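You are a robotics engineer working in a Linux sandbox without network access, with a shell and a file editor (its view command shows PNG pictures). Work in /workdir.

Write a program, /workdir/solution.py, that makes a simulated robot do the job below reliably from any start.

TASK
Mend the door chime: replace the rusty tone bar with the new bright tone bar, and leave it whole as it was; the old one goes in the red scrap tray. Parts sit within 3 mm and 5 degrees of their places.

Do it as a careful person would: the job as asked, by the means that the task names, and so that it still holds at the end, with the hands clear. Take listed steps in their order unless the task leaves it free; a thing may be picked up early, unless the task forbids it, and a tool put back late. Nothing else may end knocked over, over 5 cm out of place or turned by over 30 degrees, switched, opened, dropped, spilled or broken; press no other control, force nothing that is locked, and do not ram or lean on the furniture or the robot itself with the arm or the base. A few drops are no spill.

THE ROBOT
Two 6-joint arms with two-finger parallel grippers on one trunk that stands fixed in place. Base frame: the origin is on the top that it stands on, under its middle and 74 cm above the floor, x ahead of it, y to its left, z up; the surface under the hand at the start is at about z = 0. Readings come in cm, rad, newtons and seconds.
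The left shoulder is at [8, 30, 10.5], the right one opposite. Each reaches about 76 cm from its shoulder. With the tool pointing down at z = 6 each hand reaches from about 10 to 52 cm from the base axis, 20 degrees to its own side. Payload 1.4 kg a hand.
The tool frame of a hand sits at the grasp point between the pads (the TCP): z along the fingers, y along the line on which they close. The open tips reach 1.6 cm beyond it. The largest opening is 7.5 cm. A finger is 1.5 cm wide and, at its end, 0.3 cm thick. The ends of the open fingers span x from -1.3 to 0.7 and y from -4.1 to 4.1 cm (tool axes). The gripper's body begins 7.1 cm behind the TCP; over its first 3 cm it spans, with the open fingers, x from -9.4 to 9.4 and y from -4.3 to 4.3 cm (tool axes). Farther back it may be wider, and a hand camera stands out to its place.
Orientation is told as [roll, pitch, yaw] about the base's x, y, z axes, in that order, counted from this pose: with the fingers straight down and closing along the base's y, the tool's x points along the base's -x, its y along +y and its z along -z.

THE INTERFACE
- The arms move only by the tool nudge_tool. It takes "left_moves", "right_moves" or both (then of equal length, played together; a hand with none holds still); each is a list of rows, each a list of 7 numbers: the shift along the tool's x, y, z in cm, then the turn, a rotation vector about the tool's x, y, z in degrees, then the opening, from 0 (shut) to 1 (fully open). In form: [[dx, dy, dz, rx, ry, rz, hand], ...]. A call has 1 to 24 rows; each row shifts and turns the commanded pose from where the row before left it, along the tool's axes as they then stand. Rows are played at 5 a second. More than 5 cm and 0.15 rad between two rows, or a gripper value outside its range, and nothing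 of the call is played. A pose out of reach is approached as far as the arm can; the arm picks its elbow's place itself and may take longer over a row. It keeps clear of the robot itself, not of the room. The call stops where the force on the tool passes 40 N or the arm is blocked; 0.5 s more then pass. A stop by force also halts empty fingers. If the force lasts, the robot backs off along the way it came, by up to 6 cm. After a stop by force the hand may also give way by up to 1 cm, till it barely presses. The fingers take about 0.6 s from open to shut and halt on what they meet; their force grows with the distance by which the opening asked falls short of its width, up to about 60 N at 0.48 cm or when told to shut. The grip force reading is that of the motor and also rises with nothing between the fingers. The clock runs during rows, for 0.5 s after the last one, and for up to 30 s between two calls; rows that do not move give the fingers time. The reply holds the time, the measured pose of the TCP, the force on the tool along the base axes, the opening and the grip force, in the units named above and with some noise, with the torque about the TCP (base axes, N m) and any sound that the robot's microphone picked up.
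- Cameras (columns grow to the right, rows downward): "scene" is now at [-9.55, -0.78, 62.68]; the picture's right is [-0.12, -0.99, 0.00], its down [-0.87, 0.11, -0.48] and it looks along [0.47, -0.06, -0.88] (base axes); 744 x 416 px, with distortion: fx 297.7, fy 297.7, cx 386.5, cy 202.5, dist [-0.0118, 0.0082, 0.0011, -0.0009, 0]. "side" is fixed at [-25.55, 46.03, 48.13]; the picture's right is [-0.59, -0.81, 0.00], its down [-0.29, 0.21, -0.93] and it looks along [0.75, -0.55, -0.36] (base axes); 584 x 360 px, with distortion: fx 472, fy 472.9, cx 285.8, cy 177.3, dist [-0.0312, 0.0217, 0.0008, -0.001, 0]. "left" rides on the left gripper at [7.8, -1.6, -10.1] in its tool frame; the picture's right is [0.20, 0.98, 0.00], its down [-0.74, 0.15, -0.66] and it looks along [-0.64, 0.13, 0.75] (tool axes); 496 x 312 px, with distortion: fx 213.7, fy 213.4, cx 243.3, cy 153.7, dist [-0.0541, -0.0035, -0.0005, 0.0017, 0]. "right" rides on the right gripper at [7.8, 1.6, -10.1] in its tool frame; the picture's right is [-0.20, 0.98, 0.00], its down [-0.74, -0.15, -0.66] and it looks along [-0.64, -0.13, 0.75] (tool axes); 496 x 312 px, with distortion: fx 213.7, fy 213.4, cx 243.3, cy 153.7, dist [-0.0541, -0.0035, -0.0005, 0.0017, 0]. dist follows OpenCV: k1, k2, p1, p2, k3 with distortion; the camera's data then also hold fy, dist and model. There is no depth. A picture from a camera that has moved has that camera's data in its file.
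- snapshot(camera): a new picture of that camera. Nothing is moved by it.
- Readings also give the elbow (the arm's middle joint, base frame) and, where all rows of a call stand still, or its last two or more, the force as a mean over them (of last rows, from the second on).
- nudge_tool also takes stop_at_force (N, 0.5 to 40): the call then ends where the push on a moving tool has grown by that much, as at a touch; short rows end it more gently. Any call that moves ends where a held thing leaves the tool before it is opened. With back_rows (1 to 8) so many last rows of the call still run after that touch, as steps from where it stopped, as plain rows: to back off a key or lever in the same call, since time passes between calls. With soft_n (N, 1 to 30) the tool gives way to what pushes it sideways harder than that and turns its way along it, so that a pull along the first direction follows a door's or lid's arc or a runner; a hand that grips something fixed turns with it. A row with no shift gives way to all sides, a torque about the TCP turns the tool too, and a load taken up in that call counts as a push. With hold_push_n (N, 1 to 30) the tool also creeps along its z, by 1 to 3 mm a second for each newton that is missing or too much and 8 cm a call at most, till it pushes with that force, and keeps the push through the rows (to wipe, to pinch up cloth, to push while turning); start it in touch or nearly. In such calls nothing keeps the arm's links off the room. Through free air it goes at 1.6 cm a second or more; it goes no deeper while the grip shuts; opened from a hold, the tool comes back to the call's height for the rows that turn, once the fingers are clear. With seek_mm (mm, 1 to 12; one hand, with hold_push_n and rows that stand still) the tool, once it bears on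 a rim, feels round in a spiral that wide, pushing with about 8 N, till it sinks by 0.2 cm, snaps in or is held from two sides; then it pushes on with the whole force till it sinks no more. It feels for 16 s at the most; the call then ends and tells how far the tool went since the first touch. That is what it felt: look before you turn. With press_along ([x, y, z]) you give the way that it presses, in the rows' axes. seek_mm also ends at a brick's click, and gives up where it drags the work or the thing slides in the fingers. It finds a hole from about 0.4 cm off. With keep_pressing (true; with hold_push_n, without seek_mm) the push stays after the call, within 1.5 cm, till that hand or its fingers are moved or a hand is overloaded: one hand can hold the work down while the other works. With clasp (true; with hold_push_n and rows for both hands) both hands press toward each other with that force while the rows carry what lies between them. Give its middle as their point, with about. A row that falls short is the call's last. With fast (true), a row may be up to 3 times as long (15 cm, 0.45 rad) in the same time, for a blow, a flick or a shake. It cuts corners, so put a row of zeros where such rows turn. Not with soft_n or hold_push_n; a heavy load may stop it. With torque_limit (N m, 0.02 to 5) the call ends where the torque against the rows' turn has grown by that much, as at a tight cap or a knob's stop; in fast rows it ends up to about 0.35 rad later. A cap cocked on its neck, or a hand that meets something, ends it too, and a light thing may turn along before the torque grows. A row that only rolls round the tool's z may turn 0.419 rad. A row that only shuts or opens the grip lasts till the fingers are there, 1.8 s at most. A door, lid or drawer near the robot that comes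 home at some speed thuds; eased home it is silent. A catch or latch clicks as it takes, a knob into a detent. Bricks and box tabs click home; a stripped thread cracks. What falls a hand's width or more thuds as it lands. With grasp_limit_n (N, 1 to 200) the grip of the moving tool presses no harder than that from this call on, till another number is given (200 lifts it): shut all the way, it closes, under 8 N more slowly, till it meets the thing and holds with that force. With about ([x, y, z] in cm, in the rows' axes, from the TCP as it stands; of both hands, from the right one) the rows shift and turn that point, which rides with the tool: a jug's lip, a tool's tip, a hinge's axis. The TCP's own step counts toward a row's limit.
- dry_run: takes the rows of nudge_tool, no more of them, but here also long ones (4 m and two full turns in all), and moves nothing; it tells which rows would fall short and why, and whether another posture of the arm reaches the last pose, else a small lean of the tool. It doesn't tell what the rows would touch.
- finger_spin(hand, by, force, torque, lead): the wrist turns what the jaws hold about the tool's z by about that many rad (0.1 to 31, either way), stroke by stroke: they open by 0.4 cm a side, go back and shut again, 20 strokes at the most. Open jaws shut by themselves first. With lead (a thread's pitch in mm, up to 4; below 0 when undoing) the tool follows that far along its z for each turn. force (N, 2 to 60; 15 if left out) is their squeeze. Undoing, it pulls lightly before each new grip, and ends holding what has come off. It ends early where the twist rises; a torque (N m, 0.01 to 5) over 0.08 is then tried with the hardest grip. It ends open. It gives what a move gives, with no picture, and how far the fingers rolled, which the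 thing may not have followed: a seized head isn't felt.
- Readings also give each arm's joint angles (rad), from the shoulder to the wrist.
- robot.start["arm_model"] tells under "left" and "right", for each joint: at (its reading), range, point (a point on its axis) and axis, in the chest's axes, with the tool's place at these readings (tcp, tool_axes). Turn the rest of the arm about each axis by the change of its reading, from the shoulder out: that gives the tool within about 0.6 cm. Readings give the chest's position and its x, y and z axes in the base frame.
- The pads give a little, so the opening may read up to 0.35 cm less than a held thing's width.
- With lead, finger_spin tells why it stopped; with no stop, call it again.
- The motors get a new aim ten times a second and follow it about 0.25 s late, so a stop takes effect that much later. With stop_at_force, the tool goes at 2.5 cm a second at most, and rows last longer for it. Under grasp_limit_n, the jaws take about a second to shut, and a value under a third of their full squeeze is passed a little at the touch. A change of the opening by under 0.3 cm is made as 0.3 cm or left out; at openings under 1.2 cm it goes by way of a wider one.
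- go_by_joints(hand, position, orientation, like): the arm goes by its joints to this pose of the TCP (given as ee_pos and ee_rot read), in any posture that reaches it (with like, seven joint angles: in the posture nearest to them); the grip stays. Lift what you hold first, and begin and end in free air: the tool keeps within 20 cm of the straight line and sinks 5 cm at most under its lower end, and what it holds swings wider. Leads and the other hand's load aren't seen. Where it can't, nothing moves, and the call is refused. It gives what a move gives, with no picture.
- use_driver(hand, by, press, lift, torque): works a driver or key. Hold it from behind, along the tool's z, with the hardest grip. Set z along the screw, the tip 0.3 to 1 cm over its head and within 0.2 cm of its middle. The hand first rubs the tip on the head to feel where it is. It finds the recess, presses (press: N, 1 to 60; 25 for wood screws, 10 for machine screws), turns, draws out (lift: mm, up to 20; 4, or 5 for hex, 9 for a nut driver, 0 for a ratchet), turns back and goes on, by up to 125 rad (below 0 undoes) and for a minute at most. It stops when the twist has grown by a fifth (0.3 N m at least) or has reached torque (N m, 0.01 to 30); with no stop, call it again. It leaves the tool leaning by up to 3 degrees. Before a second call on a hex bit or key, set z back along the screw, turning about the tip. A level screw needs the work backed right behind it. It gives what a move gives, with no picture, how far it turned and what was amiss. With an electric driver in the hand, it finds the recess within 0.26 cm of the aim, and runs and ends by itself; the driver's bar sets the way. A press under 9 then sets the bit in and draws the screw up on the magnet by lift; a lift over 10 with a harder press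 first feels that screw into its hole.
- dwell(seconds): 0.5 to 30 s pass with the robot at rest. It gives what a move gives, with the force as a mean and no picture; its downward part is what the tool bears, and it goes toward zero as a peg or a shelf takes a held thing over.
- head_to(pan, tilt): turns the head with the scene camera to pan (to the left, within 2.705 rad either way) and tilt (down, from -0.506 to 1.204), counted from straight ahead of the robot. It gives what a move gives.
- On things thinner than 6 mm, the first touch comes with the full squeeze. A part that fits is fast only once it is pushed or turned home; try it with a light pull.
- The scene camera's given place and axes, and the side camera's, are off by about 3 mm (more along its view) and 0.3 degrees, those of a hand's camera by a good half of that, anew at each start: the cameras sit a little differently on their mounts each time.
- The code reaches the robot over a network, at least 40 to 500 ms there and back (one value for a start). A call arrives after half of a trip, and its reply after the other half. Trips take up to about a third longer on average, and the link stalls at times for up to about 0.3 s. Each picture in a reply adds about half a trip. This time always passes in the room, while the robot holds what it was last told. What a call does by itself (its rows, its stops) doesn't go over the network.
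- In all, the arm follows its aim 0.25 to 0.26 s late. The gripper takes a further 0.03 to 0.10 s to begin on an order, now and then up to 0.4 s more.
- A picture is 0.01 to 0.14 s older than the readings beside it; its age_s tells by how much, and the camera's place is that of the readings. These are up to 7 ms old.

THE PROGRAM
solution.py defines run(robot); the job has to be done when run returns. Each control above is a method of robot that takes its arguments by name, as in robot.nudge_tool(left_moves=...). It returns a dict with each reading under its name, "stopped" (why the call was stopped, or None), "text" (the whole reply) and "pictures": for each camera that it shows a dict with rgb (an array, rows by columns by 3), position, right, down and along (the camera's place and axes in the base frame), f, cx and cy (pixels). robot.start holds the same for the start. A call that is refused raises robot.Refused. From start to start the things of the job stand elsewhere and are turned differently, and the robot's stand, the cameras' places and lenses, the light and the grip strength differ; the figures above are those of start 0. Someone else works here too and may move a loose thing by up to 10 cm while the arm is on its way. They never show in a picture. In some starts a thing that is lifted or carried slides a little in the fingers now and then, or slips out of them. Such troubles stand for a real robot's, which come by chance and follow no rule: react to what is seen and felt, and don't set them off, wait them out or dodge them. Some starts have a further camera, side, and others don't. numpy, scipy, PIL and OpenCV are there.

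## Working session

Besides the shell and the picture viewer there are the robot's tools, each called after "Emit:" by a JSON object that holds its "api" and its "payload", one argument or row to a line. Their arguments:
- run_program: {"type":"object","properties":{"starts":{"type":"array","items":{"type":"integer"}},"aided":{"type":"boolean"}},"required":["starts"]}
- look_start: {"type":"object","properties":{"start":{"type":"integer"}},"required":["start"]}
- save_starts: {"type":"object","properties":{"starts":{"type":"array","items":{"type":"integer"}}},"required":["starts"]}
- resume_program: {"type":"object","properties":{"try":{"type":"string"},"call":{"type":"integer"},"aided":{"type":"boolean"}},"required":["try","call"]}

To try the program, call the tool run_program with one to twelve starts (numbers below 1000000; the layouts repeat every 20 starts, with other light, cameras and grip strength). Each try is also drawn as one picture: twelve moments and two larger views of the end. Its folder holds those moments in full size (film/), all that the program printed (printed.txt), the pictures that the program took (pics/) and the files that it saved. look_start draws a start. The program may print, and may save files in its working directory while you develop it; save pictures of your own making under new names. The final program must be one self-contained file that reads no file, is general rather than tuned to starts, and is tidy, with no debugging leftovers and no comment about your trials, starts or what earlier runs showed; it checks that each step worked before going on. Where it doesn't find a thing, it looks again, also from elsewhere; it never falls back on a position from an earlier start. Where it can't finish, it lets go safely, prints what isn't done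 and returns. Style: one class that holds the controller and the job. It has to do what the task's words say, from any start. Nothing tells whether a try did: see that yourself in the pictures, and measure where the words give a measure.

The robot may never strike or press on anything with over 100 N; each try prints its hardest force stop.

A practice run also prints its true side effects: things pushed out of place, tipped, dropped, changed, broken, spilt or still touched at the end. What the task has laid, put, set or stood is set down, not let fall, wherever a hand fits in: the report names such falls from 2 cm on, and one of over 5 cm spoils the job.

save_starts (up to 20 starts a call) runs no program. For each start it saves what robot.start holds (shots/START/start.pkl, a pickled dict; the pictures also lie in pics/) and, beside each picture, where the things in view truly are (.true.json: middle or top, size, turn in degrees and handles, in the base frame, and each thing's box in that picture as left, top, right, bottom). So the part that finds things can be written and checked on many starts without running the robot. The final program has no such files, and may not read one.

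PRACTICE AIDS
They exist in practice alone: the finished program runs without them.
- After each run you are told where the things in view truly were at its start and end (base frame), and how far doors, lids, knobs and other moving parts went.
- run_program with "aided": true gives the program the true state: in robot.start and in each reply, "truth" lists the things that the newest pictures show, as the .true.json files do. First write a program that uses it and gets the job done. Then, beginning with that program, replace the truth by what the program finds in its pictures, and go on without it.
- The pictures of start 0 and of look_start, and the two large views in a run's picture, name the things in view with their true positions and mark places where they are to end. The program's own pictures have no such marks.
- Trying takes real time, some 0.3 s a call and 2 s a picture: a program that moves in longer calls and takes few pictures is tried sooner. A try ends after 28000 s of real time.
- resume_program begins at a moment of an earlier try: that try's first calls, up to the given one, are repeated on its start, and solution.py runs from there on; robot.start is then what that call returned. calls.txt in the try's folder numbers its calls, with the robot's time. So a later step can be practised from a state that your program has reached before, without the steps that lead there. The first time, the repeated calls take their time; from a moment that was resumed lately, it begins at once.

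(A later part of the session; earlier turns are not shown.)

```bash
cd /workdir && cat src/c_vision.py
```

```text
# -------------------------------------------------------------------------------------------------- vision

def make_view(picture):
    """A picture with its lens data; `camera` is the camera's pose, `free` masks out the robot's own hand."""
    axes = np.array([picture["right"], picture["down"], picture["along"]], float).T
    return Record(rgb=np.asarray(picture["rgb"], np.float32), free=np.ones(picture["rgb"].shape[:2], bool),
                  camera=pose(picture["position"], Rotation.from_matrix(axes).as_matrix()), gain=np.ones(3),
                  focal=np.array([picture["f"], picture.get("fy", picture["f"])]),
                  centre=np.array([picture["cx"], picture["cy"]]),
                  dist=np.array(picture.get("dist", np.zeros(5)), float))


def project(view, points):
    """Pixels of points given in the camera's frame."""
    z = np.maximum(points[..., 2], 0.5)
    x, y = np.clip(points[..., 0] / z, -1.7, 1.7), np.clip(points[..., 1] / z, -1.2, 1.2)
    k1, k2, p1, p2, k3 = view.dist
    r = x * x + y * y
    radial = 1 + r * (k1 + r * (k2 + r * k3))
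    bent = [x * radial + 2 * p1 * x * y + p2 * (r + 2 * x * x), y * radial + p1 * (r + 2 * y * y) + 2 * p2 * x * y]
    return np.stack(bent, -1) * view.focal + view.centre


def rays(view, pixels):
    """Lines of sight, in the camera's frame and scaled to depth 1."""
    K = np.array([[view.focal[0], 0, view.centre[0]], [0, view.focal[1], view.centre[1]], [0, 0, 1]])
    flat = cv2.undistortPoints(np.asarray(pixels, float).reshape(-1, 1, 2), K, view.dist)[:, 0]
    return np.c_[flat, np.ones(len(flat))]


def sample(image, pixels):
    """Values of an image at a two-dimensional array of pixels."""
    pixels = pixels.astype(np.float32)
    return cv2.remap(image, pixels[..., 0], pixels[..., 1], cv2.INTER_LINEAR, borderMode=cv2.BORDER_REPLICATE)


def in_sight(view, pixels, border=3):
    height, width = view.free.shape
    u, v = np.rint(pixels[..., 0]).astype(int), np.rint(pixels[..., 1]).astype(int)
    inside = (u >= border) & (u < width - border) & (v >= border) & (v < height - border)
    return inside & view.free[np.clip(v, 0, height - 1), np.clip(u, 0, width - 1)]


def mask_hand(view, mount, width):
    """Marks the pixels that the camera's own gripper covers."""
    covered = np.zeros(view.free.shape, np.uint8)
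    for hull in [PALM_HULL, *fingers(width)]:
        pixels = np.rint(project(view, apply(inv(mount), hull))).astype(np.int32)
        cv2.fillConvexPoly(covered, cv2.convexHull(pixels), 1)
    view.free = cv2.dilate(covered, np.ones((5, 5), np.uint8)) == 0


def cast(scene, sights):
    """Depth and colour of what each line of sight meets; scene holds (body, pose in the camera's frame)."""
    depth, colour = np.full(len(sights), np.inf), np.full((len(sights), 3), np.nan)
    for body, T in scene:
        eye, ray = inv(T)[:3, 3], sights @ T[:3, :3] + 1e-12
        for solid in body:
            a, b = (solid.low - eye) / ray, (solid.high - eye) / ray
            enter, leave = np.minimum(a, b), np.maximum(a, b)
            if solid.radius:
                off = (eye - (solid.low + solid.high) / 2)[:2]
                square, half = (ray[:, :2] ** 2).sum(1), ray[:, :2] @ off
                gap = half ** 2 - square * (off @ off - solid.radius ** 2)
                root = np.sqrt(np.maximum(gap, 0))
                enter[:, :2] = np.where(gap > 0, (-half - root) / square, np.inf)[:, None]
                leave[:, :2] = ((root - half) / square)[:, None]
            t = enter.max(1)
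            hit = (t > 0) & (t < leave.min(1)) & (t < depth)
            depth[hit] = t[hit]
            colour[hit] = solid.colour * np.where(enter[hit, 2] < t[hit], 0.8, 1.0)[:, None]
    return depth, colour


def segment(a, b, gap, weight):
    """Rows of (point, direction, weight) along a straight edge."""
    a, b = np.array(a, float), np.array(b, float)
    length = norm(b - a)
    count = int(np.clip(round(length / gap), 3, 40))
    share = (np.arange(count)[:, None] + 0.5) / count
    return np.c_[a + share * (b - a), np.tile(np.r_[(b - a) / length, weight], (count, 1))]


def outline(solid, eye, gap):
    """Rows of (point, direction, weight, shiny) along a solid's outline as seen from eye."""
    (x0, y0, z0), (x1, y1, z1) = solid.low, solid.high
    painted = z1 - z0 < 0.05
    rows = []
    if solid.radius:
        middle = (solid.low + solid.high)[:2] / 2
        to_eye = eye[:2] - middle
        for angle in np.linspace(0, 2 * np.pi, 28, endpoint=False):
            out = np.array([np.cos(angle), np.sin(angle)])
            near = to_eye @ out > solid.radius
            upper = painted or near == (eye[2] < z0)
            weight = solid.top * (to_eye @ out > -0.5) if painted else solid.top if upper else solid.foot
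            rows.append([[*(middle + solid.radius * out), z1 if upper else z0, -out[1], out[0], 0, weight]])
        if not painted and norm(to_eye) > 1.2 * solid.radius:
            for side in (-1, 1):
                angle = np.arctan2(to_eye[1], to_eye[0]) + side * np.arccos(solid.radius / norm(to_eye))
                x, y = middle + solid.radius * np.array([np.cos(angle), np.sin(angle)])
                rows.append(segment((x, y, z0), (x, y, z1), gap / 3, solid.top))
    else:
        ring = [(x0, y0), (x1, y0), (x1, y1), (x0, y1), (x0, y0)]
        for i, near in enumerate([eye[1] < y0, eye[0] > x1, eye[1] > y1, eye[0] < x0]):
            z, weight = (z0, solid.foot) if near and not painted and not solid.shiny else (z1, solid.top)
            rows.append(segment((*ring[i], z), (*ring[i + 1], z), gap, weight))
    rows = np.vstack(rows)
    return np.c_[rows, np.full(len(rows), solid.shiny)]


def edge_pixels(view, T, points, directions):
    """Pixels of edge points, and the unit vectors along and across the edge there."""
    pixels = project(view, apply(T, points))
    along = project(view, apply(T, points + 0.01 * directions)) - pixels
    along /= norm(along, axis=1)[:, None] + 1e-12
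    return pixels, along, along[:, ::-1] * [1, -1]


def visible_edges(view, body, T, others, gap_px=7):
    """The edge points of a body that should show, each with the way the colour should change across it."""
    gap = gap_px * max(norm(T[:3, 3]), 12) / view.focal[0]
    rows = np.vstack([outline(solid, inv(T)[:3, 3], gap) for solid in body if solid.top])
    pixels, _, across = edge_pixels(view, T, rows[:, :3], rows[:, 3:6])
    depth = apply(T, rows[:, :3])[:, 2]
    keep = in_sight(view, pixels) & (depth > 2) & (rows[:, 6] > 0)
    rows, pixels, across, depth = rows[keep], pixels[keep], across[keep], depth[keep]
    change = np.zeros((len(rows), 3))
    if len(rows):
        sights = rays(view, np.vstack([pixels, pixels + 0.6 * across, pixels - 0.6 * across]))
        met, colour = cast([(body, T), *others], sights)
        _, one_side, other_side = np.split(colour, 3)
        change, grey = one_side - other_side, one_side + other_side
        hue = change - grey * ((change * grey).sum(1) / (grey * grey).sum(1))[:, None]
        change = np.where((norm(hue, axis=1) > np.maximum(0.65 * norm(change, axis=1), 35))[:, None], hue, change)
        change = np.where(rows[:, 7:], 50, change) * (met[:len(rows)] > depth - 0.15)[:, None]
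    keep = norm(change, axis=1) > 35
    return Record(points=rows[keep, :3], directions=rows[keep, 3:6], weights=rows[keep, 6], shiny=rows[keep, 7] > 0,
                  change=change[keep] / norm(change[keep], axis=1)[:, None])


def contrast(edges, change):
    """How strongly colour changes, given for each edge point along the last axis but one, speak for that edge."""
    return np.where(edges.shiny, 0.8 * norm(change, axis=-1), (change * edges.change).sum(-1))


def edge_offsets(view, edges, T, reach):
    """For each edge point: how many pixels across it the picture's edge lies, and how clear that is (0 to 1)."""
    pixels, along, across = edge_pixels(view, T, edges.points, edges.directions)
    steps = np.arange(-reach - 2.5, reach + 2.6, 0.5)
    lines = pixels[:, None] + steps[None, :, None] * across[:, None]
    colours = sum(sample(view.rgb, lines + shift * along[:, None]) for shift in (-1.2, 0, 1.2)) / 3
    taps = np.arange(-4, 5) * 0.5
    kernel = taps * np.exp(-taps ** 2)
    change = cv2.filter2D(colours, -1, (kernel / (kernel @ taps))[None].astype(np.float32))[:, 4:-4]
    slope = contrast(edges, change.transpose(1, 0, 2)).T
    steps, middle = steps[5:-5], slope[:, 1:-1]
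    peak = (middle > slope[:, :-2]) & (middle >= slope[:, 2:])
    merit = peak * np.sqrt(np.maximum(middle, 0)) * np.exp(-0.5 * (steps / (1.2 * reach)) ** 2)
    best, row = merit.argmax(1), np.arange(len(merit))
    a, b, c = slope[row, best], slope[row, best + 1], slope[row, best + 2]
    found = (merit.max(1) > 0) & (b > 3.5)
    offsets = found * (steps[best] + 0.25 * (a - c) / np.minimum(a - 2 * b + c, -1e-6))
    found &= in_sight(view, pixels + offsets[:, None] * across)
    return pixels, across, offsets, found * np.clip(b / 15, 0, 1)


def refine(view, edges_at, T0, pivot, cov, x=None, reaches=(6, 4, 2.5, 1.5, 1.5)):
    """Fits the pose T0 (camera's frame) to the picture's edges by a twist x about pivot, with prior covariance cov."""
    x = np.zeros(6) if x is None else x.copy()
    rest, prior = inv(pivot) @ T0, inv(cov)
    for turn, reach in enumerate(reaches):
        T = pivot @ twist(x) @ rest
        if turn in (0, 2):
            edges = edges_at(T)
        if len(edges.points) < 6:
            return Record(T=T0, x=np.zeros(6), cov=cov, score=0.0, support=0.0)
        pixels, across, offsets, clear = edge_offsets(view, edges, T, reach)
        moved = [project(view, apply(pivot @ twist(x + 1e-4 * unit) @ rest, edges.points)) for unit in np.eye(6)]
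        J = ((np.array(moved) - pixels) * across).sum(2).T / 1e-4
        step = np.zeros(6)
        for scale in np.array([0.7, 0.45, 0.3, 0.3]) * reach:
            weights = clear * edges.weights / (1 + ((offsets - J @ step) / scale) ** 2) ** 2 / 0.6 ** 2
            information = J.T @ (J * weights[:, None]) + prior
            step = np.linalg.solve(information, J.T @ (weights * offsets) - prior @ x)
        x += step
    matched = (clear > 0) & (abs(offsets - J @ step) < 1)
    support = edges.weights @ matched
    return Record(T=pivot @ twist(x) @ rest, x=x, cov=inv(information), score=support / edges.weights.sum(),
                  support=support, edges=edges, matched=matched)


def fit(view, body, T0, pivot, cov, others=(), count=1200):
    """Like refine, for a body that may lie well off T0: a random search within cov gives the starting points."""
    def edges_at(T, gap_px=7):
        return visible_edges(view, body, T, others, gap_px)

    starts = [np.zeros(6)]
    edges = edges_at(T0, 12)
    if len(edges.points) >= 6:
        root, random = np.linalg.cholesky(cov), np.random.default_rng(0)
        points = apply(inv(pivot) @ T0, edges.points)
        across = edge_pixels(view, T0, edges.points, edges.directions)[2]
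        draws = random.normal(size=(count, 6))
        for blur, scatter, survivors in ((4, 0.3, 60), (2.5, 0.12, 30), (1.5, 0, 0)):
            image, x = cv2.GaussianBlur(view.rgb, (0, 0), 0.8 * blur), draws @ root.T
            turns = Rotation.from_rotvec(x[:, 3:]).as_matrix()
            pixels = project(view, apply(pivot, points @ turns.transpose(0, 2, 1) + x[:, None, :3]))
            change = sample(image, pixels + blur * across) - sample(image, pixels - blur * across)
            merit = (np.tanh(contrast(edges, change) / 40) * in_sight(view, pixels)) @ edges.weights
            draws = draws[np.argsort(0.004 * (draws ** 2).sum(1) - merit / edges.weights.sum())]
            if survivors:
                draws = np.repeat(draws[:survivors], count // survivors, 0) + scatter * random.normal(size=(count, 6))
        starts += list(draws[:30:10] @ root.T)
    fits = [refine(view, edges_at, T0, pivot, cov, x) for x in starts]
    return max(fits, key=lambda one: one.score * min(1, one.support / 15) - 0.004 * one.x @ inv(cov) @ one.x)


def finger_edges(width):
    """The outline of both fingers, for finding how a hand camera sits on its mount."""
    rows = np.vstack([segment(*((ends + [0, width / 2, 0]) * [1, side, 1])[::side], 0.25, 1.0)
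                      for side in (-1, 1) for ends in FINGER_EDGES])
    return Record(points=rows[:, :3], directions=rows[:, 3:6], weights=4 * rows[:, 6], shiny=False,
                  change=np.full((len(rows), 3), 3 ** -0.5))


def colour_gain(view, scene):
    """How much brighter each colour channel is than in the models."""
    height, width = view.free.shape
    pixels = np.stack(np.meshgrid(np.arange(6, width, 12), np.arange(6, height, 12)), -1)[view.free[6::12, 6::12]]
    depth, expected = cast(scene, rays(view, pixels))
    known = np.isfinite(depth) & (expected[:, 0] >= expected[:, 2] - 10)
    if known.sum() < 20:
        return np.ones(3)
    return np.median((view.rgb[pixels[known, 1], pixels[known, 0]] + 5) / (expected[known] + 5), axis=0)


def likeness(colours, model):
    """From 0 to 1, how well colours fit a model's colour, which may lie in shadow."""
    off = np.log(colours + 12) - np.log(np.asarray(model) + 12.0)
    shade = off.mean(-1)
    tint = ((off - shade[..., None]) ** 2).sum(-1)
    return np.nan_to_num(np.exp(-tint / (2 * 0.2 ** 2) - (shade + 0.1) ** 2 / (2 * 0.4 ** 2)))


def colour_share(view, colour, points, scene):
    """For each point, from 0 to 1: how much the picture shows that colour there rather than the scene's."""
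    points = apply(inv(view.camera), points)
    pixels = project(view, points)
    colours = sample(cv2.GaussianBlur(view.rgb, (0, 0), 0.7), pixels) / view.gain
    behind = cast([(body, inv(view.camera) @ T) for body, T in scene], points.reshape(-1, 3))[1]
    alike = likeness(colours, colour)
    alike /= alike + likeness(colours, behind.reshape(colours.shape)) + 0.15
    return np.where(in_sight(view, pixels) & (points[..., 2] > 2), alike, np.nan)


def sweep(view, plan, scene, middle, radius, count=4):
    """Likely poses, best first, of a thing with that solid's colour and outline resting on the scene near middle."""
    half = (plan.high - plan.low)[:2] / 2
    cell, rim = np.clip(half[0] / 5, 0.2, 0.5), max(0.7, 0.25 * half[0])
    reach = int((norm(half) + 1.4 * rim) / cell) + 1
    axis = np.arange(-int(radius / cell) - reach, int(radius / cell) + reach + 1) * cell
    places = np.stack(np.meshgrid(middle[0] + axis, middle[1] + axis, indexing="ij"), -1)
    level = top_level(scene, places)
    points = np.dstack([places, level + plan.high[2] * (0.6 if plan.radius else 1)])
    alike = np.nan_to_num(colour_share(view, plan.colour, points, scene), nan=0.25).astype(np.float32)
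    u, v = np.meshgrid(*[np.arange(-reach, reach + 1) * cell] * 2, indexing="ij")
    yaws, scores = np.radians([0] if plan.radius else np.arange(-90, 90, 5)), []
    for yaw in yaws:
        a, b = abs(u * np.cos(yaw) + v * np.sin(yaw)), abs(v * np.cos(yaw) - u * np.sin(yaw))
        beyond = np.hypot(a, b) - plan.radius if plan.radius else np.maximum(a - half[0], b - half[1])
        inner, ring = beyond < 0, (beyond > 0.4 * rim) & (beyond < 1.4 * rim)
        scores.append(cv2.filter2D(alike, -1, (inner / inner.sum() - ring / ring.sum()).astype(np.float32)))
    score, best_yaw = np.max(scores, 0), np.argmax(scores, 0)
    score[norm(places - middle[:2], axis=-1) > radius] = -1
    found = []
    while len(found) < count and score.max() > 0.15:
        at = np.unravel_index(score.argmax(), score.shape)
        found.append(flat_pose((*places[at], level[at]), yaws[best_yaw[at]]))
        score[norm(places - places[at], axis=-1) < max(1.5 * half[0], 0.5 * half[1])] = -1
    return found


# ---------------------------------------------------------------------------------------------- arm model

def forward(model, chest, joints):
    """The tool's pose at these joint readings, its Jacobian in the tool's axes, and each joint's share of sag."""
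    T, points, axes = chest, [], []
    for at, point, axis, angle in zip(model["at"], model["point"], model["axis"], joints):
        points.append(apply(T, point))
        axes.append(T[:3, :3] @ axis)
        turn = Rotation.from_rotvec(np.array(axis) * (angle - at)).as_matrix()
        T = T @ pose(point - turn @ point, turn)
    T = T @ pose(model["tcp"], Rotation.from_matrix(np.array(model["tool_axes"]).T).as_matrix())
    swing = np.cross(axes, T[:3, 3] - np.array(points))
    return T, np.c_[swing @ T[:3, :3], axes @ T[:3, :3]].T, -swing[:, 2] / 30


def inverse(model, chest, goal, joints):
    """Joint readings that bring the tool to goal, and by how far (cm, with turns counted in) they miss it."""
    joints, limits = np.array(joints, float), np.array(model["range"], float)
    weights = np.array([1, 1, 1, 20, 20, 20.0])
    for _ in range(40):
        T, J, _ = forward(model, chest, joints)
        miss, J = untwist(inv(T) @ goal) * weights, J * weights[:, None]
        if norm(miss) < 0.01:
            break
        step = np.linalg.solve(J.T @ J + np.eye(len(joints)), J.T @ miss)
        joints = np.clip(joints + step / max(1, abs(step).max() / 0.4), limits[:, 0], limits[:, 1])
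    return joints, norm(miss)


def error_map(model, chest, joints):
    """How joint offsets, sag, a shift of the base, one of the tool and loose play move the tool off its reading."""
    T, J, sag = forward(model, chest, joints)
    return np.c_[J, J * sag, np.r_[T[:3, :3].T, np.zeros((3, 3))], np.eye(6), np.eye(6)]


PLAY = spread((0.06, 0.06, 0.05), (0.12, 0.12, 0.12))
ERROR_PRIOR = np.diag(np.r_[[0.03] * 7, [0.015] * 7, [0.7] * 3, [0.25] * 3, [0.004] * 3, np.sqrt(np.diag(PLAY))] ** 2)
```

```bash
cd /workdir && sed -n 1,400p src/d_job.py
```

```text
# ------------------------------------------------------------------------------------------------- the job

class ChimeRepair:
    """The controller of both arms and the job. A step that does not work raises RuntimeError."""

    FULL_OPENING, FULL_GRIP, SOFT_GRIP, HARDEST_PUSH = 7.5, 200, 22, 35
    HEADING = {"right": np.pi / 2, "left": -np.pi / 2}
    ATTEMPTS = 5

    def __init__(self, robot):
        self.robot, self.state, self.heard = robot, robot.start, ""
        self.chest = pose(self.state["chest position"], np.array(self.state["chest axes"]).T)
        self.arms = {hand: self.new_arm(hand) for hand in self.HEADING}
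        self.chime = None
        self.cover = self.new_thing("cover", COVER, (0, 0, COVER_SEAT), 3.6, COVER_ROOF + 0.25, entry=0.8, snaps=True)
        self.keepers = [self.new_thing("keeper", KEEPER, (BAR_X, y, KEEPER_SEAT), 1.6, 0.3,
                                       entry=PIN_TOP - KEEPER_SEAT, snaps=True) for y in (PIN_Y, -PIN_Y)]
        self.rusty, self.bright = [self.new_thing(name, body, (BAR_X, 0, BAR_SEAT), 2.2, -0.35, PIN_TOP - BAR_SEAT)
                                   for name, body in (("rusty bar", RUSTY_BAR), ("bright bar", BRIGHT_BAR))]
        self.tray = self.new_thing("scrap tray", TRAY)
        self.things = [self.cover, *self.keepers, self.rusty, self.bright, self.tray]

    @staticmethod
    def new_thing(name, body, seat=(0, 0, 0), width=0.0, grip_level=0.0, entry=0.0, snaps=False):
        """seat is its place in the chime, entry how far above that it is free, T its pose as last known."""
        height = max(solid.high[2] for solid in body)
        plan = Record(**{**vars(body[0]), "high": np.r_[body[0].high[:2], min(height, COVER_ROOF)]})
        return Record(name=name, body=body, plan=plan, height=height, seat=np.array(seat, float), width=width,
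                      grip_level=grip_level, entry=entry, snaps=snaps, small=body is KEEPER,
                      T=None, seated=False, fallen=False, in_hand=None, as_gripped=None, parking=None)

    def new_arm(self, hand):
        view = make_view(self.robot.start["pictures"][hand])
        told_mount = inv(self.reading(hand)) @ view.camera
        return Record(model=self.state["arm_model"][hand], aim=self.reading(hand), held=None, resting=True,
                      rest=self.reading(hand)[:3, 3] + [-5, 0, 1], opening=self.state[hand + "_width"],
                      told_mount=told_mount, mount=told_mount, mount_cov=spread((0.1, 0.1, 0.25), (0.15, 0.15, 0.15)),
                      error=np.zeros(len(ERROR_PRIOR)), error_cov=ERROR_PRIOR.copy())

    def note(self, *words):
        pass

    # ---- where the hands are

    def reading(self, hand):
        axes = Rotation.from_euler("xyz", self.state[hand + "_ee_rot"]).as_matrix() @ FINGERS_DOWN
        return pose(self.state[hand + "_ee_pos"], axes)

    def error_map(self, hand, joints=None):
        joints = self.state[hand + "_joint angles"] if joints is None else joints
        return error_map(self.arms[hand].model, self.chest, joints)

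    def tool(self, hand):
        """The tool's true pose, as far as it is known."""
        return self.reading(hand) @ twist(self.error_map(hand) @ self.arms[hand].error)

    def solve(self, hand, goal):
        """The reading at which the tool truly stands at goal, and how far the arm falls short of that."""
        arm = self.arms[hand]
        joints = self.state[hand + "_joint angles"]
        for _ in range(2):
            reading = goal @ inv(twist(self.error_map(hand, joints) @ arm.error))
            joints, miss = inverse(arm.model, self.chest, reading, joints)
        return goal @ inv(twist(self.error_map(hand, joints) @ arm.error)), miss

    def reaches(self, hand, goal):
        """Whether the arm gets to goal and to well above it, with some tilt to spare."""
        steeper = goal @ twist([0, 0, 0, 0, np.radians(4), 0])
        return all(self.solve(hand, T)[1] < 0.1 for T in (raised(steeper, 4), goal))

    def scene(self, *but):
        """The bench and all things of known place."""
        return [(BENCH, self.chime)] + [(thing.body, thing.T) for thing in self.things
                                        if thing.T is not None and not any(thing is other for other in but)]

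    # ---- moving

    def play(self, hand, aims, step, **options):
        """Leads the commanded pose through aims in straight lines."""
        arm = self.arms[hand]
        opening = float(np.clip(arm.opening / self.FULL_OPENING, 0, 1))
        path, at = [], arm.aim
        for aim in aims:
            x = untwist(inv(at) @ aim)
            count = int(max(1, np.ceil(norm(x[:3]) / step), np.ceil(norm(x[3:]) / 0.12)))
            path += [at @ twist(x * (i + 1) / count) for i in range(count)]
            at = aim
        for first in range(0, len(path), 24):
            rows, before = [], self.reading(hand)
            for aim in path[first:first + 24]:
                x = untwist(inv(at if rows else arm.aim) @ aim)
                rows.append([*x[:3].tolist(), *np.degrees(x[3:]).tolist(), opening])
                at = aim
            self.state = self.robot.nudge_tool(**{hand + "_moves": rows}, **options)
            self.heard += self.state.get("heard") or ""
            arm.aim = self.reading(hand) if self.state["stopped"] else at
            self.loosen(arm, norm((self.reading(hand) - before)[:3, 3]))
            if arm.held:
                self.check_hold(hand)
            if self.state["stopped"]:
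                raise RuntimeError(f"the {hand} hand was stopped")

    @staticmethod
    def loosen(arm, distance):
        """The play in the joints is known only until the arm moves on."""
        keep = np.r_[np.ones(len(arm.error) - 6), np.full(6, np.exp(-0.1 - distance))]
        arm.error *= keep
        arm.error_cov *= np.outer(keep, keep)
        arm.error_cov[-6:, -6:] += (1 - keep[-1] ** 2) * PLAY

    def check_hold(self, hand):
        arm = self.arms[hand]
        thing = arm.held
        thing.T = self.tool(hand) @ thing.in_hand
        if self.state[hand + "_width"] < 0.4 * thing.width or "left the tool" in (self.state["stopped"] or ""):
            arm.held, thing.fallen = None, True
            level = top_level(self.scene(thing), thing.T[:3, 3])
            thing.T = flat_pose((*thing.T[:2, 3], min(level, thing.T[2, 3])), yaw_of(thing.T))
            raise RuntimeError(f"the {thing.name} slipped out of the fingers")

    def move(self, hand, *goals, step=1.0):
        """Takes the tool through true poses in free air. Where the arm falls short, the next rows start from there."""
        arm = self.arms[hand]
        self.play(hand, [self.solve(hand, goal)[0] for goal in goals], step)
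        self.note("move", hand, goals[-1][:3, 3])
        if norm((arm.aim - self.reading(hand))[:3, 3]) > 1.5:
            arm.aim = self.reading(hand)

    def shift(self, hand, by, step=0.5):
        """Shifts the commanded pose, in the base's axes."""
        self.play(hand, [pose(by) @ self.arms[hand].aim], step)

    def settle(self, hand, goal, within):
        """Creeps against the joints' friction until the tool is at goal."""
        arm = self.arms[hand]
        for _ in range(6):
            now = self.tool(hand)
            off = (goal - now)[:3, 3]
            off[2] *= abs(off[2]) > 0.15
            turn = Rotation.from_matrix(goal[:3, :3] @ now[:3, :3].T)
            if norm(off) < within and turn.magnitude() < 0.1 * within + 0.005:
                break
            self.play(hand, [pose(arm.aim[:3, 3] + 0.9 * off, (turn ** 0.7).as_matrix() @ arm.aim[:3, :3])], 0.5)
        self.note("settled", hand, goal[:3, 3])

    def sink(self, hand, goal, step=0.4):
        """Lowers the tool in line with goal until it is there or something bears it."""
        arm = self.arms[hand]
        free_aim, stalled = arm.aim, 0.0
        while stalled < 0.85:
            off = (goal - self.tool(hand))[:3, 3]
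            if off[2] > -0.07:
                return
            down = np.clip(-0.8 * off[2], 0.15, step)
            self.shift(hand, (0.7 * off[0], 0.7 * off[1], -down))
            self.note("sink", hand, goal[:3, 3])
            stalled += down
            if (goal - self.tool(hand))[2, 3] - off[2] > 0.4 * down:
                free_aim, stalled = arm.aim, 0.0
        self.play(hand, [raised(free_aim, -0.15)], 0.5)

    def travel(self, hand, goal):
        """Goes to goal on a path that clears everything, a held thing no higher than it has to be."""
        arm = self.arms[hand]
        now = self.tool(hand)
        points = np.vstack([*fingers(max(arm.opening, self.state[hand + "_width"])), CAMERA_HULL])
        if arm.held:
            low, high = arm.held.plan.low, arm.held.plan.high
            grid = product(*(np.linspace(a, b, int((b - a) / 2.5) + 2) for a, b in zip(low, high)))
            points = np.vstack([points, apply(arm.held.in_hand, list(grid))])
        distance, angle = norm((goal - now)[:2, 3]), norm(untwist(inv(now) @ goal)[3:])
        step, margin = (1.5, 1.0) if arm.held else (2.5, 2.5)
        way = [between(now, goal, share) for share in np.linspace(0, 1, int(max(distance / step, angle / 0.1)) + 2)]
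        swept = np.array([apply(T, points) for T in way])
        heights = np.array([T[2, 3] for T in way])
        lowest = heights + margin + (top_level(self.scene(arm.held), swept, 1.3) - swept[..., 2]).max(1)
        lowest = np.minimum(np.maximum.accumulate(lowest), np.maximum.accumulate(lowest[::-1])[::-1])
        way = [raised(T, lift) for T, lift in zip(way, np.maximum(lowest - heights, 0))]
        self.move(hand, *(way if distance > 1 or angle > 0.1 else []), goal, step=1.05 * step)

    def withdraw(self, hand):
        """Takes a hand out of the way."""
        arm = self.arms[hand]
        if not arm.resting:
            turned = self.tool(hand) if arm.held else hand_pose(arm.rest, self.HEADING[hand], 10)
            self.travel(hand, pose(arm.rest, turned[:3, :3]))
            arm.resting = True

    def go(self, hand, goal):
        """Travels to goal once the other hand is out of the way, and returns a picture from there."""
        for other in self.arms:
            if other != hand:
                self.withdraw(other)
        self.arms[hand].resting = False
        self.travel(hand, goal)
        return self.look(hand)

    def set_jaws(self, hand, opening, squeeze=FULL_GRIP):
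        arm = self.arms[hand]
        arm.opening = opening
        self.play(hand, [arm.aim], 1.0, grasp_limit_n=squeeze)

    # ---- looking

    def snapshot(self, camera):
        reply = self.robot.snapshot(camera=camera)
        self.heard += reply.get("heard") or ""
        return make_view(reply["pictures"][camera])

    def surroundings(self, view, *but):
        """The scene in the camera's frame."""
        return [(body, inv(view.camera) @ T) for body, T in self.scene(*but)]

    def fit_bench(self, view, pivot, cov):
        """Fits the bench, with the parts that are latched on it."""
        latched = [thing for thing in self.things if thing.seated and thing is not self.bright]
        body = BENCH + [solid for thing in latched for solid in shifted(thing.body, thing.seat)]
        found = fit(view, body, inv(view.camera) @ self.chime, pivot, cov, self.surroundings(view, *latched)[1:])
        found.good = found.score > 0.6 and found.support > 15
        return found

    def calibrate(self, hand, view):
        """Finds how the camera sits on the hand from where the fingers show."""
        arm = self.arms[hand]
        edges = finger_edges(self.state[hand + "_width"])
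        found = refine(view, lambda T: edges, inv(arm.mount), np.eye(4), arm.mount_cov, reaches=(6, 4, 3, 2, 1.5, 1.5))
        if found.score > 0.7:
            arm.mount, arm.mount_cov = inv(found.T), found.cov

    def look(self, hand):
        """A picture from the hand, whose true pose is told from the bench in it."""
        arm = self.arms[hand]
        view = self.snapshot(hand)
        mask_hand(view, arm.mount, self.state[hand + "_width"])
        reading, A = view.camera @ inv(arm.told_mount), self.error_map(hand)
        error, cov = A @ arm.error, A @ arm.error_cov @ A.T
        view.camera = reading @ twist(error) @ arm.mount
        if arm.held:
            arm.held.T = view.camera @ inv(arm.mount) @ arm.held.in_hand
        bench = self.fit_bench(view, inv(arm.mount), cov)
        if bench.good:
            gain = arm.error_cov @ A.T @ inv(cov)
            arm.error += gain @ (untwist(twist(error) @ inv(twist(bench.x))) - error)
            arm.error_cov -= gain @ (cov - bench.cov) @ gain.T
            view.camera = reading @ twist(A @ arm.error) @ arm.mount
        view.gain = colour_gain(view, self.surroundings(view))
        self.note("look", hand, view, bench)
        if arm.held:
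            self.see_held(hand, view)
        return view

    def overview(self):
        """A picture from the head, with both hands out of the way."""
        for hand in self.arms:
            self.withdraw(hand)
        view = self.snapshot("scene")
        bench = self.fit_bench(view, np.eye(4), spread((0.6, 0.6, 0.8), (0.5, 0.5, 0.5)))
        if bench.good:
            view.camera = self.chime @ inv(bench.T)
        view.gain = colour_gain(view, self.surroundings(view))
        self.note("look", "scene", view, bench)
        return view

    def fit_thing(self, thing, view, guess, shifts, degrees):
        """Fits a thing near guess; its leeway is given in level axes about its middle."""
        middle = flat_pose(apply(guess, (0, 0, thing.height / 2)), yaw_of(guess))
        found = fit(view, thing.body, inv(view.camera) @ guess, inv(view.camera) @ middle, spread(shifts, degrees),
                    self.surroundings(view, thing))
        found.pose = view.camera @ found.T
        self.note("see", thing, view, found)
        return found

    def see_held(self, hand, view):
        """Finds how the held thing sits between the fingers. One picture cannot tell the distance of a small
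        thing, so that is taken to slide only downward."""
        arm = self.arms[hand]
        thing, tool = arm.held, view.camera @ inv(arm.mount)
        leeway = ((0.05, 0.04, 0.25), (0.3, 0.3, 0.3)) if thing.small else ((0.1, 0.25, 0.25), (4, 1, 1.5))
        found = self.fit_thing(thing, view, tool @ thing.as_gripped, *leeway)
        if found.score > 0.55:
            thing.in_hand = inv(tool) @ found.pose
        thing.T = tool @ thing.in_hand

    def see(self, thing, view, guess, slack=0.4, least=0.7):
        """Looks for a resting thing close to guess; says whether at least that share of its outline is there."""
        rise, lean = (0.02, 0.2) if thing.small else (0.5 * slack, 2 * slack)
        found = self.fit_thing(thing, view, guess, (slack, slack, rise), (lean, lean, 8 * slack))
        if found.score > least and found.support > 7:
            thing.T = found.pose
            return True
        return False

    def plausible(self, thing, view, T):
        """Whether a thing at T lies inside nothing else; the rusty bar must also differ in colour from the brass."""
        across, along = np.meshgrid((-0.6, 0.6), np.linspace(-0.8, 0.8, 13))
        top = apply(T, np.dstack([across, along, np.ones_like(along)]) * thing.plan.high)
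        sunk = top_level(self.scene(thing), top) - top[..., 2] + thing.plan.high[2] - thing.grip_level
        share = colour_share(view, thing.plan.colour, top, self.scene(thing))
        return sunk.max() < 1.0 and (thing is not self.rusty or np.nansum(share) > 0.62 * np.isfinite(share).sum())

    def spot(self, thing, view, middle, radius):
        """The pose of a thing that may lie anywhere and anyhow round middle, or None."""
        guesses = sweep(view, thing.plan, self.scene(thing), middle, radius)
        leeway = ((0.5, 0.5, 0.05), (0.3, 0.3, 8)) if thing.small else ((1, 1, 0.8), (5, 4, 4))
        fits = [self.fit_thing(thing, view, guess, *leeway) for guess in guesses]
        fits = [one for one in fits if one.score > 0.65 and one.support > 8 and self.plausible(thing, view, one.pose)]
        return max(fits, key=lambda found: found.score).pose if fits else None

    def survey(self, thing, place):
        """Looks for a thing round a place from higher up, with a free hand."""
        for hand in sorted(self.arms, key=lambda hand: norm(self.arms[hand].rest[:2] - place[:2] + [0, 5])):
            heading = self.HEADING[hand]
            tip = np.array([place[0], place[1] - 7 * np.sign(heading), 14])
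            for tilt in range(-10, 40, 10):
                if not self.arms[hand].held and self.solve(hand, hand_pose(tip, heading, tilt))[1] < 0.1:
                    self.arms[hand].opening = self.FULL_OPENING
                    return self.spot(thing, self.go(hand, hand_pose(tip, heading, tilt)), place, 20)
        return None

    def guesses(self, thing):
        """Where to look for a thing: where it was, then wherever it shows from farther and farther away."""
        if not thing.fallen:
            yield thing.T
        last = (self.chime if thing.T is None else thing.T)[:3, 3]
        if thing is not self.tray:
            yield self.survey(thing, last)
        yield self.spot(thing, self.overview(), self.chime[:3, 3], 45)
        for place in [last + [6, 6, 0], last - [6, 6, 0], *apply(self.chime, list(product((0, -14), (-22, 0, 22), [0])))]:
            yield self.survey(thing, place)

    def locate(self, thing, visit):
        """Finds a loose thing and ends over it; visit(T) takes a hand there and returns its picture."""
        for guess in self.guesses(thing):
            for _ in range(3):
                if guess is None:
                    break
                view = visit(guess)
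                if self.see(thing, view, guess, 0.6, 0.85 if thing.small else 0.6) and self.plausible(thing, view, thing.T):
                    thing.fallen = False
                    return
                guess = self.spot(thing, view, guess[:3, 3], 14)
        raise RuntimeError(f"the {thing.name} is nowhere to be seen")

    def find_chime(self):
        """Finds the closed chime with the head camera, turning the head if need be."""
        body, plate = BENCH[:4] + shifted(COVER[:3], self.cover.seat), [([block(99, 99, (0, COVER_SEAT), WOOD)], np.eye(4))]
        view = make_view(self.robot.start["pictures"]["scene"])
        for pan, tilt in ((0, 0.9), (-0.5, 0.9), (0.5, 0.9), (None, None)):
            view.gain = np.full(3, np.percentile(view.rgb.min(2), 97) / np.mean(WHITE))
            for guess in sweep(view, self.cover.plan, plate, np.array([38, 0]), 45):
                T0 = inv(view.camera) @ raised(guess, -COVER_SEAT)
                found = fit(view, body, T0, T0, spread((0.8, 0.8, 0.3), (0.3, 0.3, 3)))
                if found.score > 0.6:
                    seen = view.camera @ found.T
                    self.chime = flat_pose((*seen[:2, 3], 0), yaw_of(seen))
                    return view
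            if pan is not None:
                self.state = self.robot.head_to(pan=pan, tilt=tilt)
                view = self.snapshot("scene")
        raise RuntimeError("the chime is nowhere to be seen")

    # ---- handling

    def plan_grip(self, thing, T, target):
        """The hand, the thing's pose (turned as its symmetry allows) and the tool's pose in it for taking it to target."""
        options, scene = [], self.scene(thing)
        turns = np.radians(range(0, 360, 30) if thing.small else (0, 180))
        for hand, turn, tilt in product(self.arms, turns, range(5, 40, 5)):
            turned = (flat_pose(T[:3, 3], yaw_of(self.chime)) if thing.small else T) @ flat_pose(yaw=turn)
            tip = np.array([0, 0, thing.grip_level + 0.5 * np.sin(np.radians(tilt))])
            grip = hand_pose(tip, self.HEADING[hand], tilt)
            points = apply(turned @ grip, np.vstack([*fingers(thing.width + 1.1), CAMERA_HULL]))
            clash = max(0, (top_level(scene, points, 0.15) - points[:, 2]).max())
            cost = tilt + 25 * abs(yaw_of(inv(self.chime) @ turned)) + 20 * (hand == "left") + 100 * clash
            options.append((cost, hand, turned, raised(grip, min(clash, max(0, -thing.grip_level)))))
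        for _, hand, turned, grip in sorted(options, key=lambda option: option[0]):
            if self.reaches(hand, turned @ grip) and self.reaches(hand, target @ grip):
                return Record(hand=hand, T=turned, grip=grip)
        raise RuntimeError(f"no hand can take the {thing.name} to its place")

    def approach(self, thing, target):
        """Brings an open hand over a thing; returns the plan of the grip."""
        plans = []

        def visit(T):
            plan = self.plan_grip(thing, T, target)
            plans.append(plan)
            self.arms[plan.hand].opening = thing.width + 1.6
            return self.go(plan.hand, raised(plan.T @ plan.grip, thing.height - thing.grip_level + 2.5))

        if thing.seated:
            visit(thing.T)
        else:
            self.locate(thing, visit)
        plan = plans[-1]
        turn = yaw_of(inv(thing.T) @ plan.T)
        thing.T = thing.T @ flat_pose(yaw=turn if thing.small else np.pi * round(turn / np.pi))
        return plan
```

```bash
cd /workdir && sed -n 401,900p src/d_job.py; cat dev/hook.py dev/build.sh
```

```text
    def grasp(self, hand, thing, grip):
        """Takes hold of a thing from close above it; grip is the tool's pose in the thing's frame."""
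        arm = self.arms[hand]
        above = thing.height - thing.grip_level + 0.4
        self.move(hand, raised(thing.T @ grip, above))
        view = self.look(hand)
        if not thing.seated and not self.see(thing, view, thing.T, 0.3, 0.5):
            raise RuntimeError(f"the {thing.name} is no longer in its place")
        arm.opening = thing.width + 1.1
        self.settle(hand, raised(thing.T @ grip, above), 0.15)
        goal = thing.T @ grip
        tips = apply(goal, FINGERTIP + np.outer((-0.5, 0.5), (0, arm.opening, 0)))
        on_the_flat = (tips[:, 2] - top_level(self.scene(thing), tips)).max() < 0.25
        self.sink(hand, raised(goal, -0.4 * on_the_flat), 0.6)
        if (self.tool(hand) - goal)[2, 3] > 0.5:
            raise RuntimeError(f"the fingers did not get down beside the {thing.name}")
        self.set_jaws(hand, 0, self.SOFT_GRIP if thing.small and not thing.seated else self.FULL_GRIP)
        self.note("gripped", hand)
        if abs(self.state[hand + "_width"] - thing.width + 0.1) > 0.4:
            raise RuntimeError(f"the fingers missed the {thing.name}")
        view = self.look(hand)
        if not thing.seated:
            self.see(thing, view, thing.T, 0.15)
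        thing.as_gripped = inv(self.tool(hand)) @ thing.T
        thing.as_gripped[1, 3] -= apply(thing.as_gripped, (0, 0, max(thing.grip_level, 0) + 0.4))[1]
        thing.in_hand, arm.held = thing.as_gripped, thing
        if thing.seated:
            thing.seated = False
            self.pull(hand)

    def pull(self, hand):
        """Draws the held part straight up off its seat."""
        start, force = self.tool(hand), self.state[hand + "_contact_force"][2]
        while (self.tool(hand) - start)[2, 3] < 0.7:
            if force - self.state[hand + "_contact_force"][2] > 36 or (self.arms[hand].aim - start)[2, 3] > 12:
                raise RuntimeError(f"the {self.arms[hand].held.name} does not come off")
            self.shift(hand, (0, 0, 0.6), 0.3)
            self.note("pull", hand)
        self.move(hand, raised(start, max(self.arms[hand].held.entry + 0.6, (self.tool(hand) - start)[2, 3])), step=0.5)

    def carry(self, hand, T):
        return self.go(hand, T @ inv(self.arms[hand].held.in_hand))

    def let_go(self, hand):
        """Opens the fingers, draws them up and returns a picture from there."""
        arm = self.arms[hand]
        thing, arm.held = arm.held, None
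        self.set_jaws(hand, thing.width + 1.1)
        self.shift(hand, (0, 0, thing.height - thing.grip_level + 2), 1.0)
        return self.look(hand)

    def lay(self, hand, T):
        """Sets the held thing down at T and sees that it stands there."""
        thing = self.arms[hand].held
        self.carry(hand, raised(T, 0.7 - 2 * min(0, thing.grip_level)))
        self.sink(hand, raised(T, -1.0) @ inv(thing.in_hand))
        thing.T = flat_pose((*thing.T[:2, 3], T[2, 3]), yaw_of(thing.T))
        view = self.let_go(hand)
        if not (self.see(thing, view, thing.T) or thing is self.rusty and self.plausible(thing, view, thing.T)):
            thing.fallen = True
            raise RuntimeError(f"the {thing.name} is not where it was set down")

    def thread(self, hand, thing, home):
        """Lowers the held part onto its seat, trying again a little aside where it stands on something."""
        self.carry(hand, raised(home, thing.entry + 0.8))
        for aside in ((0, 0), (0, 0), (0, 1), (0, -1), (1, 0), (-1, 0), (0, 2), (0, -2)):
            aim = home @ pose((0.12 * aside[0], 0.12 * aside[1], 0))
            for _ in range(2):
                self.settle(hand, raised(aim, thing.entry + 0.3) @ inv(thing.in_hand), 0.06)
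                self.look(hand)
                if norm((aim - thing.T)[:2, 3]) < 0.08:
                    break
            self.sink(hand, raised(aim, -1.0) @ inv(thing.in_hand), 0.3)
            view = self.look(hand)
            if (thing.T - home)[2, 3] < 0.5 * thing.entry and lean_of(thing.T) < 6:
                return
            if thing.small:
                on_pin = raised(thing.T, PIN_TOP - 0.05 - thing.T[2, 3])
                found = self.fit_thing(thing, view, on_pin, (0.2, 0.2, 0.03), (0.3, 0.3, 0.3))
                if found.score > 0.7:
                    thing.in_hand = thing.as_gripped = self.arms[hand].mount @ found.T
            self.shift(hand, (0, 0, 1.0))
        raise RuntimeError(f"the {thing.name} does not go on")

    def press(self, hand, thing):
        """Pushes a part down with the shut fingertips until it snaps in."""
        arm = self.arms[hand]
        axes = self.tool(hand)[:3, :3]
        above = pose(apply(thing.T, (0, 0, thing.height + 0.6)) - axes @ FINGERTIP, axes)
        self.set_jaws(hand, 0)
        self.move(hand, above)
        self.settle(hand, above, 0.15)
        start, force = arm.aim, self.state[hand + "_contact_force"][2]
        while "snap" not in self.heard and (start - arm.aim)[2, 3] < 10:
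            left = self.HARDEST_PUSH + force - self.state[hand + "_contact_force"][2]
            if left < 0:
                break
            off = (above - self.tool(hand))[:3, 3]
            self.shift(hand, (0.5 * off[0], 0.5 * off[1], -np.clip(left / 8, 0.3, 0.8)), 0.3)
            self.note("push", hand)
        self.play(hand, [start, raised(start, 1.5)], 1.0)
        arm.opening = thing.width + 1.1

    def free_hands(self):
        """Sets down whatever is held and lifts the open fingers clear."""
        for hand, arm in self.arms.items():
            thing = arm.held
            try:
                if thing:
                    self.lay(hand, thing.parking)
            except (RuntimeError, self.robot.Refused):
                if arm.held:
                    self.sink(hand, raised(self.tool(hand), -thing.T[2, 3]))
                    self.let_go(hand)
                thing.fallen = True
            if not arm.resting:
                self.set_jaws(hand, min(self.state[hand + "_width"] + 1.1, self.FULL_OPENING))
                self.move(hand, raised(self.tool(hand), 4))

    # ---- the steps

    def pick(self, thing, target):
        """Picks a thing up with a hand that can take it to target, and returns that hand."""
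        plan = self.approach(thing, target)
        self.grasp(plan.hand, thing, plan.grip)
        return plan.hand

    def prepare(self):
        """Finds the chime and the tray, and checks both hands' readings against the chime."""
        for hand in self.arms:
            self.calibrate(hand, make_view(self.robot.start["pictures"][hand]))
        view = self.find_chime()
        for thing in (self.cover, self.rusty, *self.keepers):
            thing.T, thing.seated = self.chime @ pose(thing.seat), True
        view.gain = colour_gain(view, self.surroundings(view))
        self.tray.T = self.spot(self.tray, view, self.chime[:3, 3], 45)
        self.bright.T = self.bright.parking = self.chime @ pose(RESTS)
        front = self.chime[0, 3] - 17.8
        self.cover.parking, self.rusty.parking = flat_pose((front, -6, 0)), flat_pose((front + 4, 14, 0))
        for keeper, y in zip(self.keepers, (8.1, 5.3)):
            keeper.parking = self.chime @ pose((0, y, BASE_TOP))

    def park(self, thing):
        self.lay(self.pick(thing, thing.parking), thing.parking)

    def scrap(self, thing):
        """Lays a thing in the tray."""
        def place(tray):
            turn = np.pi * round(yaw_of(inv(self.chime) @ tray) / np.pi)
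            return flat_pose(apply(tray, (0, 0, TRAY_FLOOR)), yaw_of(tray) + turn)

        if self.tray.T is None:
            self.tray.T = next((guess for guess in self.guesses(self.tray) if guess is not None), None)
            if self.tray.T is None:
                raise RuntimeError("the scrap tray is nowhere to be seen")
        plan = self.approach(thing, place(self.tray.T))
        if (abs(apply(inv(self.tray.T) @ thing.T, corners(thing.plan))) < (5.5, 8.5, 2.2)).all():
            return
        self.grasp(plan.hand, thing, plan.grip)
        self.locate(self.tray, lambda tray: self.carry(plan.hand, raised(place(tray), self.tray.height + 0.8)))
        self.lay(plan.hand, place(self.tray.T))

    def mount(self, thing):
        """Puts a part on its seat, presses it home if it snaps, and sees that it sits there."""
        home = self.chime @ pose(thing.seat)
        hand = self.pick(thing, home)
        self.heard = ""
        self.thread(hand, thing, home)
        seen = self.see(thing, self.let_go(hand), home, 0.3, 0.5)
        if not seen or norm((thing.T - home)[:3, 3]) > 0.5 or lean_of(thing.T) > 3:
            thing.fallen = not seen
            raise RuntimeError(f"the {thing.name} is not on its seat")
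        if thing.snaps and "snap" not in self.heard:
            self.press(hand, thing)
            if "snap" not in self.heard:
                raise RuntimeError(f"the {thing.name} did not snap in")
        thing.T, thing.seated = home, True

    def attempt(self, step, *things):
        """Does a step, beginning it anew after a mishap; says whether it is done."""
        for _ in range(self.ATTEMPTS):
            try:
                step(*things)
                return True
            except (RuntimeError, self.robot.Refused) as mishap:
                print(f"{str(mishap).capitalize()}.")
                self.note("MISHAP", mishap)
            try:
                self.free_hands()
            except (RuntimeError, self.robot.Refused) as mishap:
                print(f"{str(mishap).capitalize()}.")
        return False

    def run(self):
        steps = [("find the chime", self.prepare),
                 ("take the cover off", self.park, self.cover),
                 *(("take a keeper off", self.park, keeper) for keeper in self.keepers),
                 ("put the rusty bar in the tray", self.scrap, self.rusty),
                 ("put the bright bar on", self.mount, self.bright),
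                 *(("put a keeper on", self.mount, keeper) for keeper in self.keepers[::-1]),
                 ("put the cover on", self.mount, self.cover)]
        while steps and self.attempt(*steps[0][1:]):
            steps.pop(0)
        for hand in self.arms:
            self.attempt(self.withdraw, hand)
        print("Not done: " + ", ".join(step[0] for step in steps) + "." if steps else "The chime is mended.")


def run(robot):
    ChimeRepair(robot).run()


# ---- development hook
import pickle as _pickle, time as _time, traceback as _tb
class Tap:
    def __init__(s,robot):
        s._r=robot; s.start=robot.start; s.Refused=robot.Refused; s.calls=[]; s.lines=[]; s.n=0
    def __getattr__(s,name):
        def call(**kw):
            s.n+=1
            try: r=getattr(s._r,name)(**kw)
            except s.Refused as e:
                s.calls.append((name,kw,str(e))); s.lines.append('%3d REFUSED %s'%(s.n,e)); raise
            s.calls.append((name,kw,r))
            if r.get('stopped'): s.lines.append('%3d   STOP %s'%(s.n,r['stopped'][:130]))
            if r.get('heard'): s.lines.append('%3d   HEARD %s'%(s.n,r['heard']))
            return r
        return call
def _f(a,n=2): return '['+' '.join('%.*f'%(n,x) for x in a)+']'
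class Dev(ChimeRepair):
    keep=None
    def rel(s,T):
        x=untwist(inv(s.chime)@T); return _f(x[:3])+_f(np.degrees(x[3:]),1)
    def note(s,kind,*a):
        st=s.state
        if kind=='look':
            h,v,f=a; txt='%s sc %.2f sup %.0f x %s%s g %s'%(h,f.score,f.support,_f(f.x[:3]),_f(np.degrees(f.x[3:]),1),_f(v.gain,1))
            if s.keep is not None: s.keep[s.robot.n]=(v,[f])
        elif kind in('see','held'):
            t,v,f=a; txt='%s sc %.2f sup %.0f at %s x %s%s'%(t.name,f.score,f.support,s.rel(v.camera@f.T),_f(f.x[:3]),_f(np.degrees(f.x[3:]),1))
            if s.keep is not None: s.keep.setdefault(s.robot.n,(v,[]))[1].append(f)
        elif a and isinstance(a[0],str) and a[0] in s.arms:
            h=a[0]; arm=s.arms[h]; T=s.tool(h)
            txt='%s tip %s lead %s F %s w %.2f'%(h[0],_f(apply(inv(s.chime)@T,FINGERTIP)),_f(arm.aim[:3,3]-s.reading(h)[:3,3]),_f(st[h+'_contact_force'],1),st[h+'_width'])
            if arm.held: txt+=' thing '+s.rel(T@arm.held.in_hand)
            if len(a)>1 and isinstance(a[1],np.ndarray): txt+=' off '+_f(T[:3,3]-a[1])
            else: txt+=' '+' '.join(map(str,a[1:]))
        else: txt=' '.join(map(str,a))
        s.robot.lines.append('%3d %5.1f %s %s'%(s.robot.n,st['t'],kind,txt))
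def run(robot):
    tap=Tap(robot)
    try: Dev(tap).run()
    except Exception: tap.lines.append(_tb.format_exc()); print('CRASH',_tb.format_exc()[-300:])
    finally:
        open('log.txt','w').write('\n'.join(tap.lines)+'\n')
        def slim(r):
            if isinstance(r,dict) and r.get('pictures'):
                r=dict(r); r['pictures']={c:{**p,'rgb':cv2.imencode('.png',p['rgb'])[1]} for c,p in r['pictures'].items()}
            return r
        _pickle.dump((slim(robot.start),[(n,k,slim(r)) for n,k,r in tap.calls]),open('calls.pkl','wb'))
cd /workdir; cat src/a_geom.py src/b_model.py src/c_vision.py src/d_job.py dev/hook.py > solution.py; python3 -c "import ast;ast.parse(open('/workdir/solution.py').read())"
```

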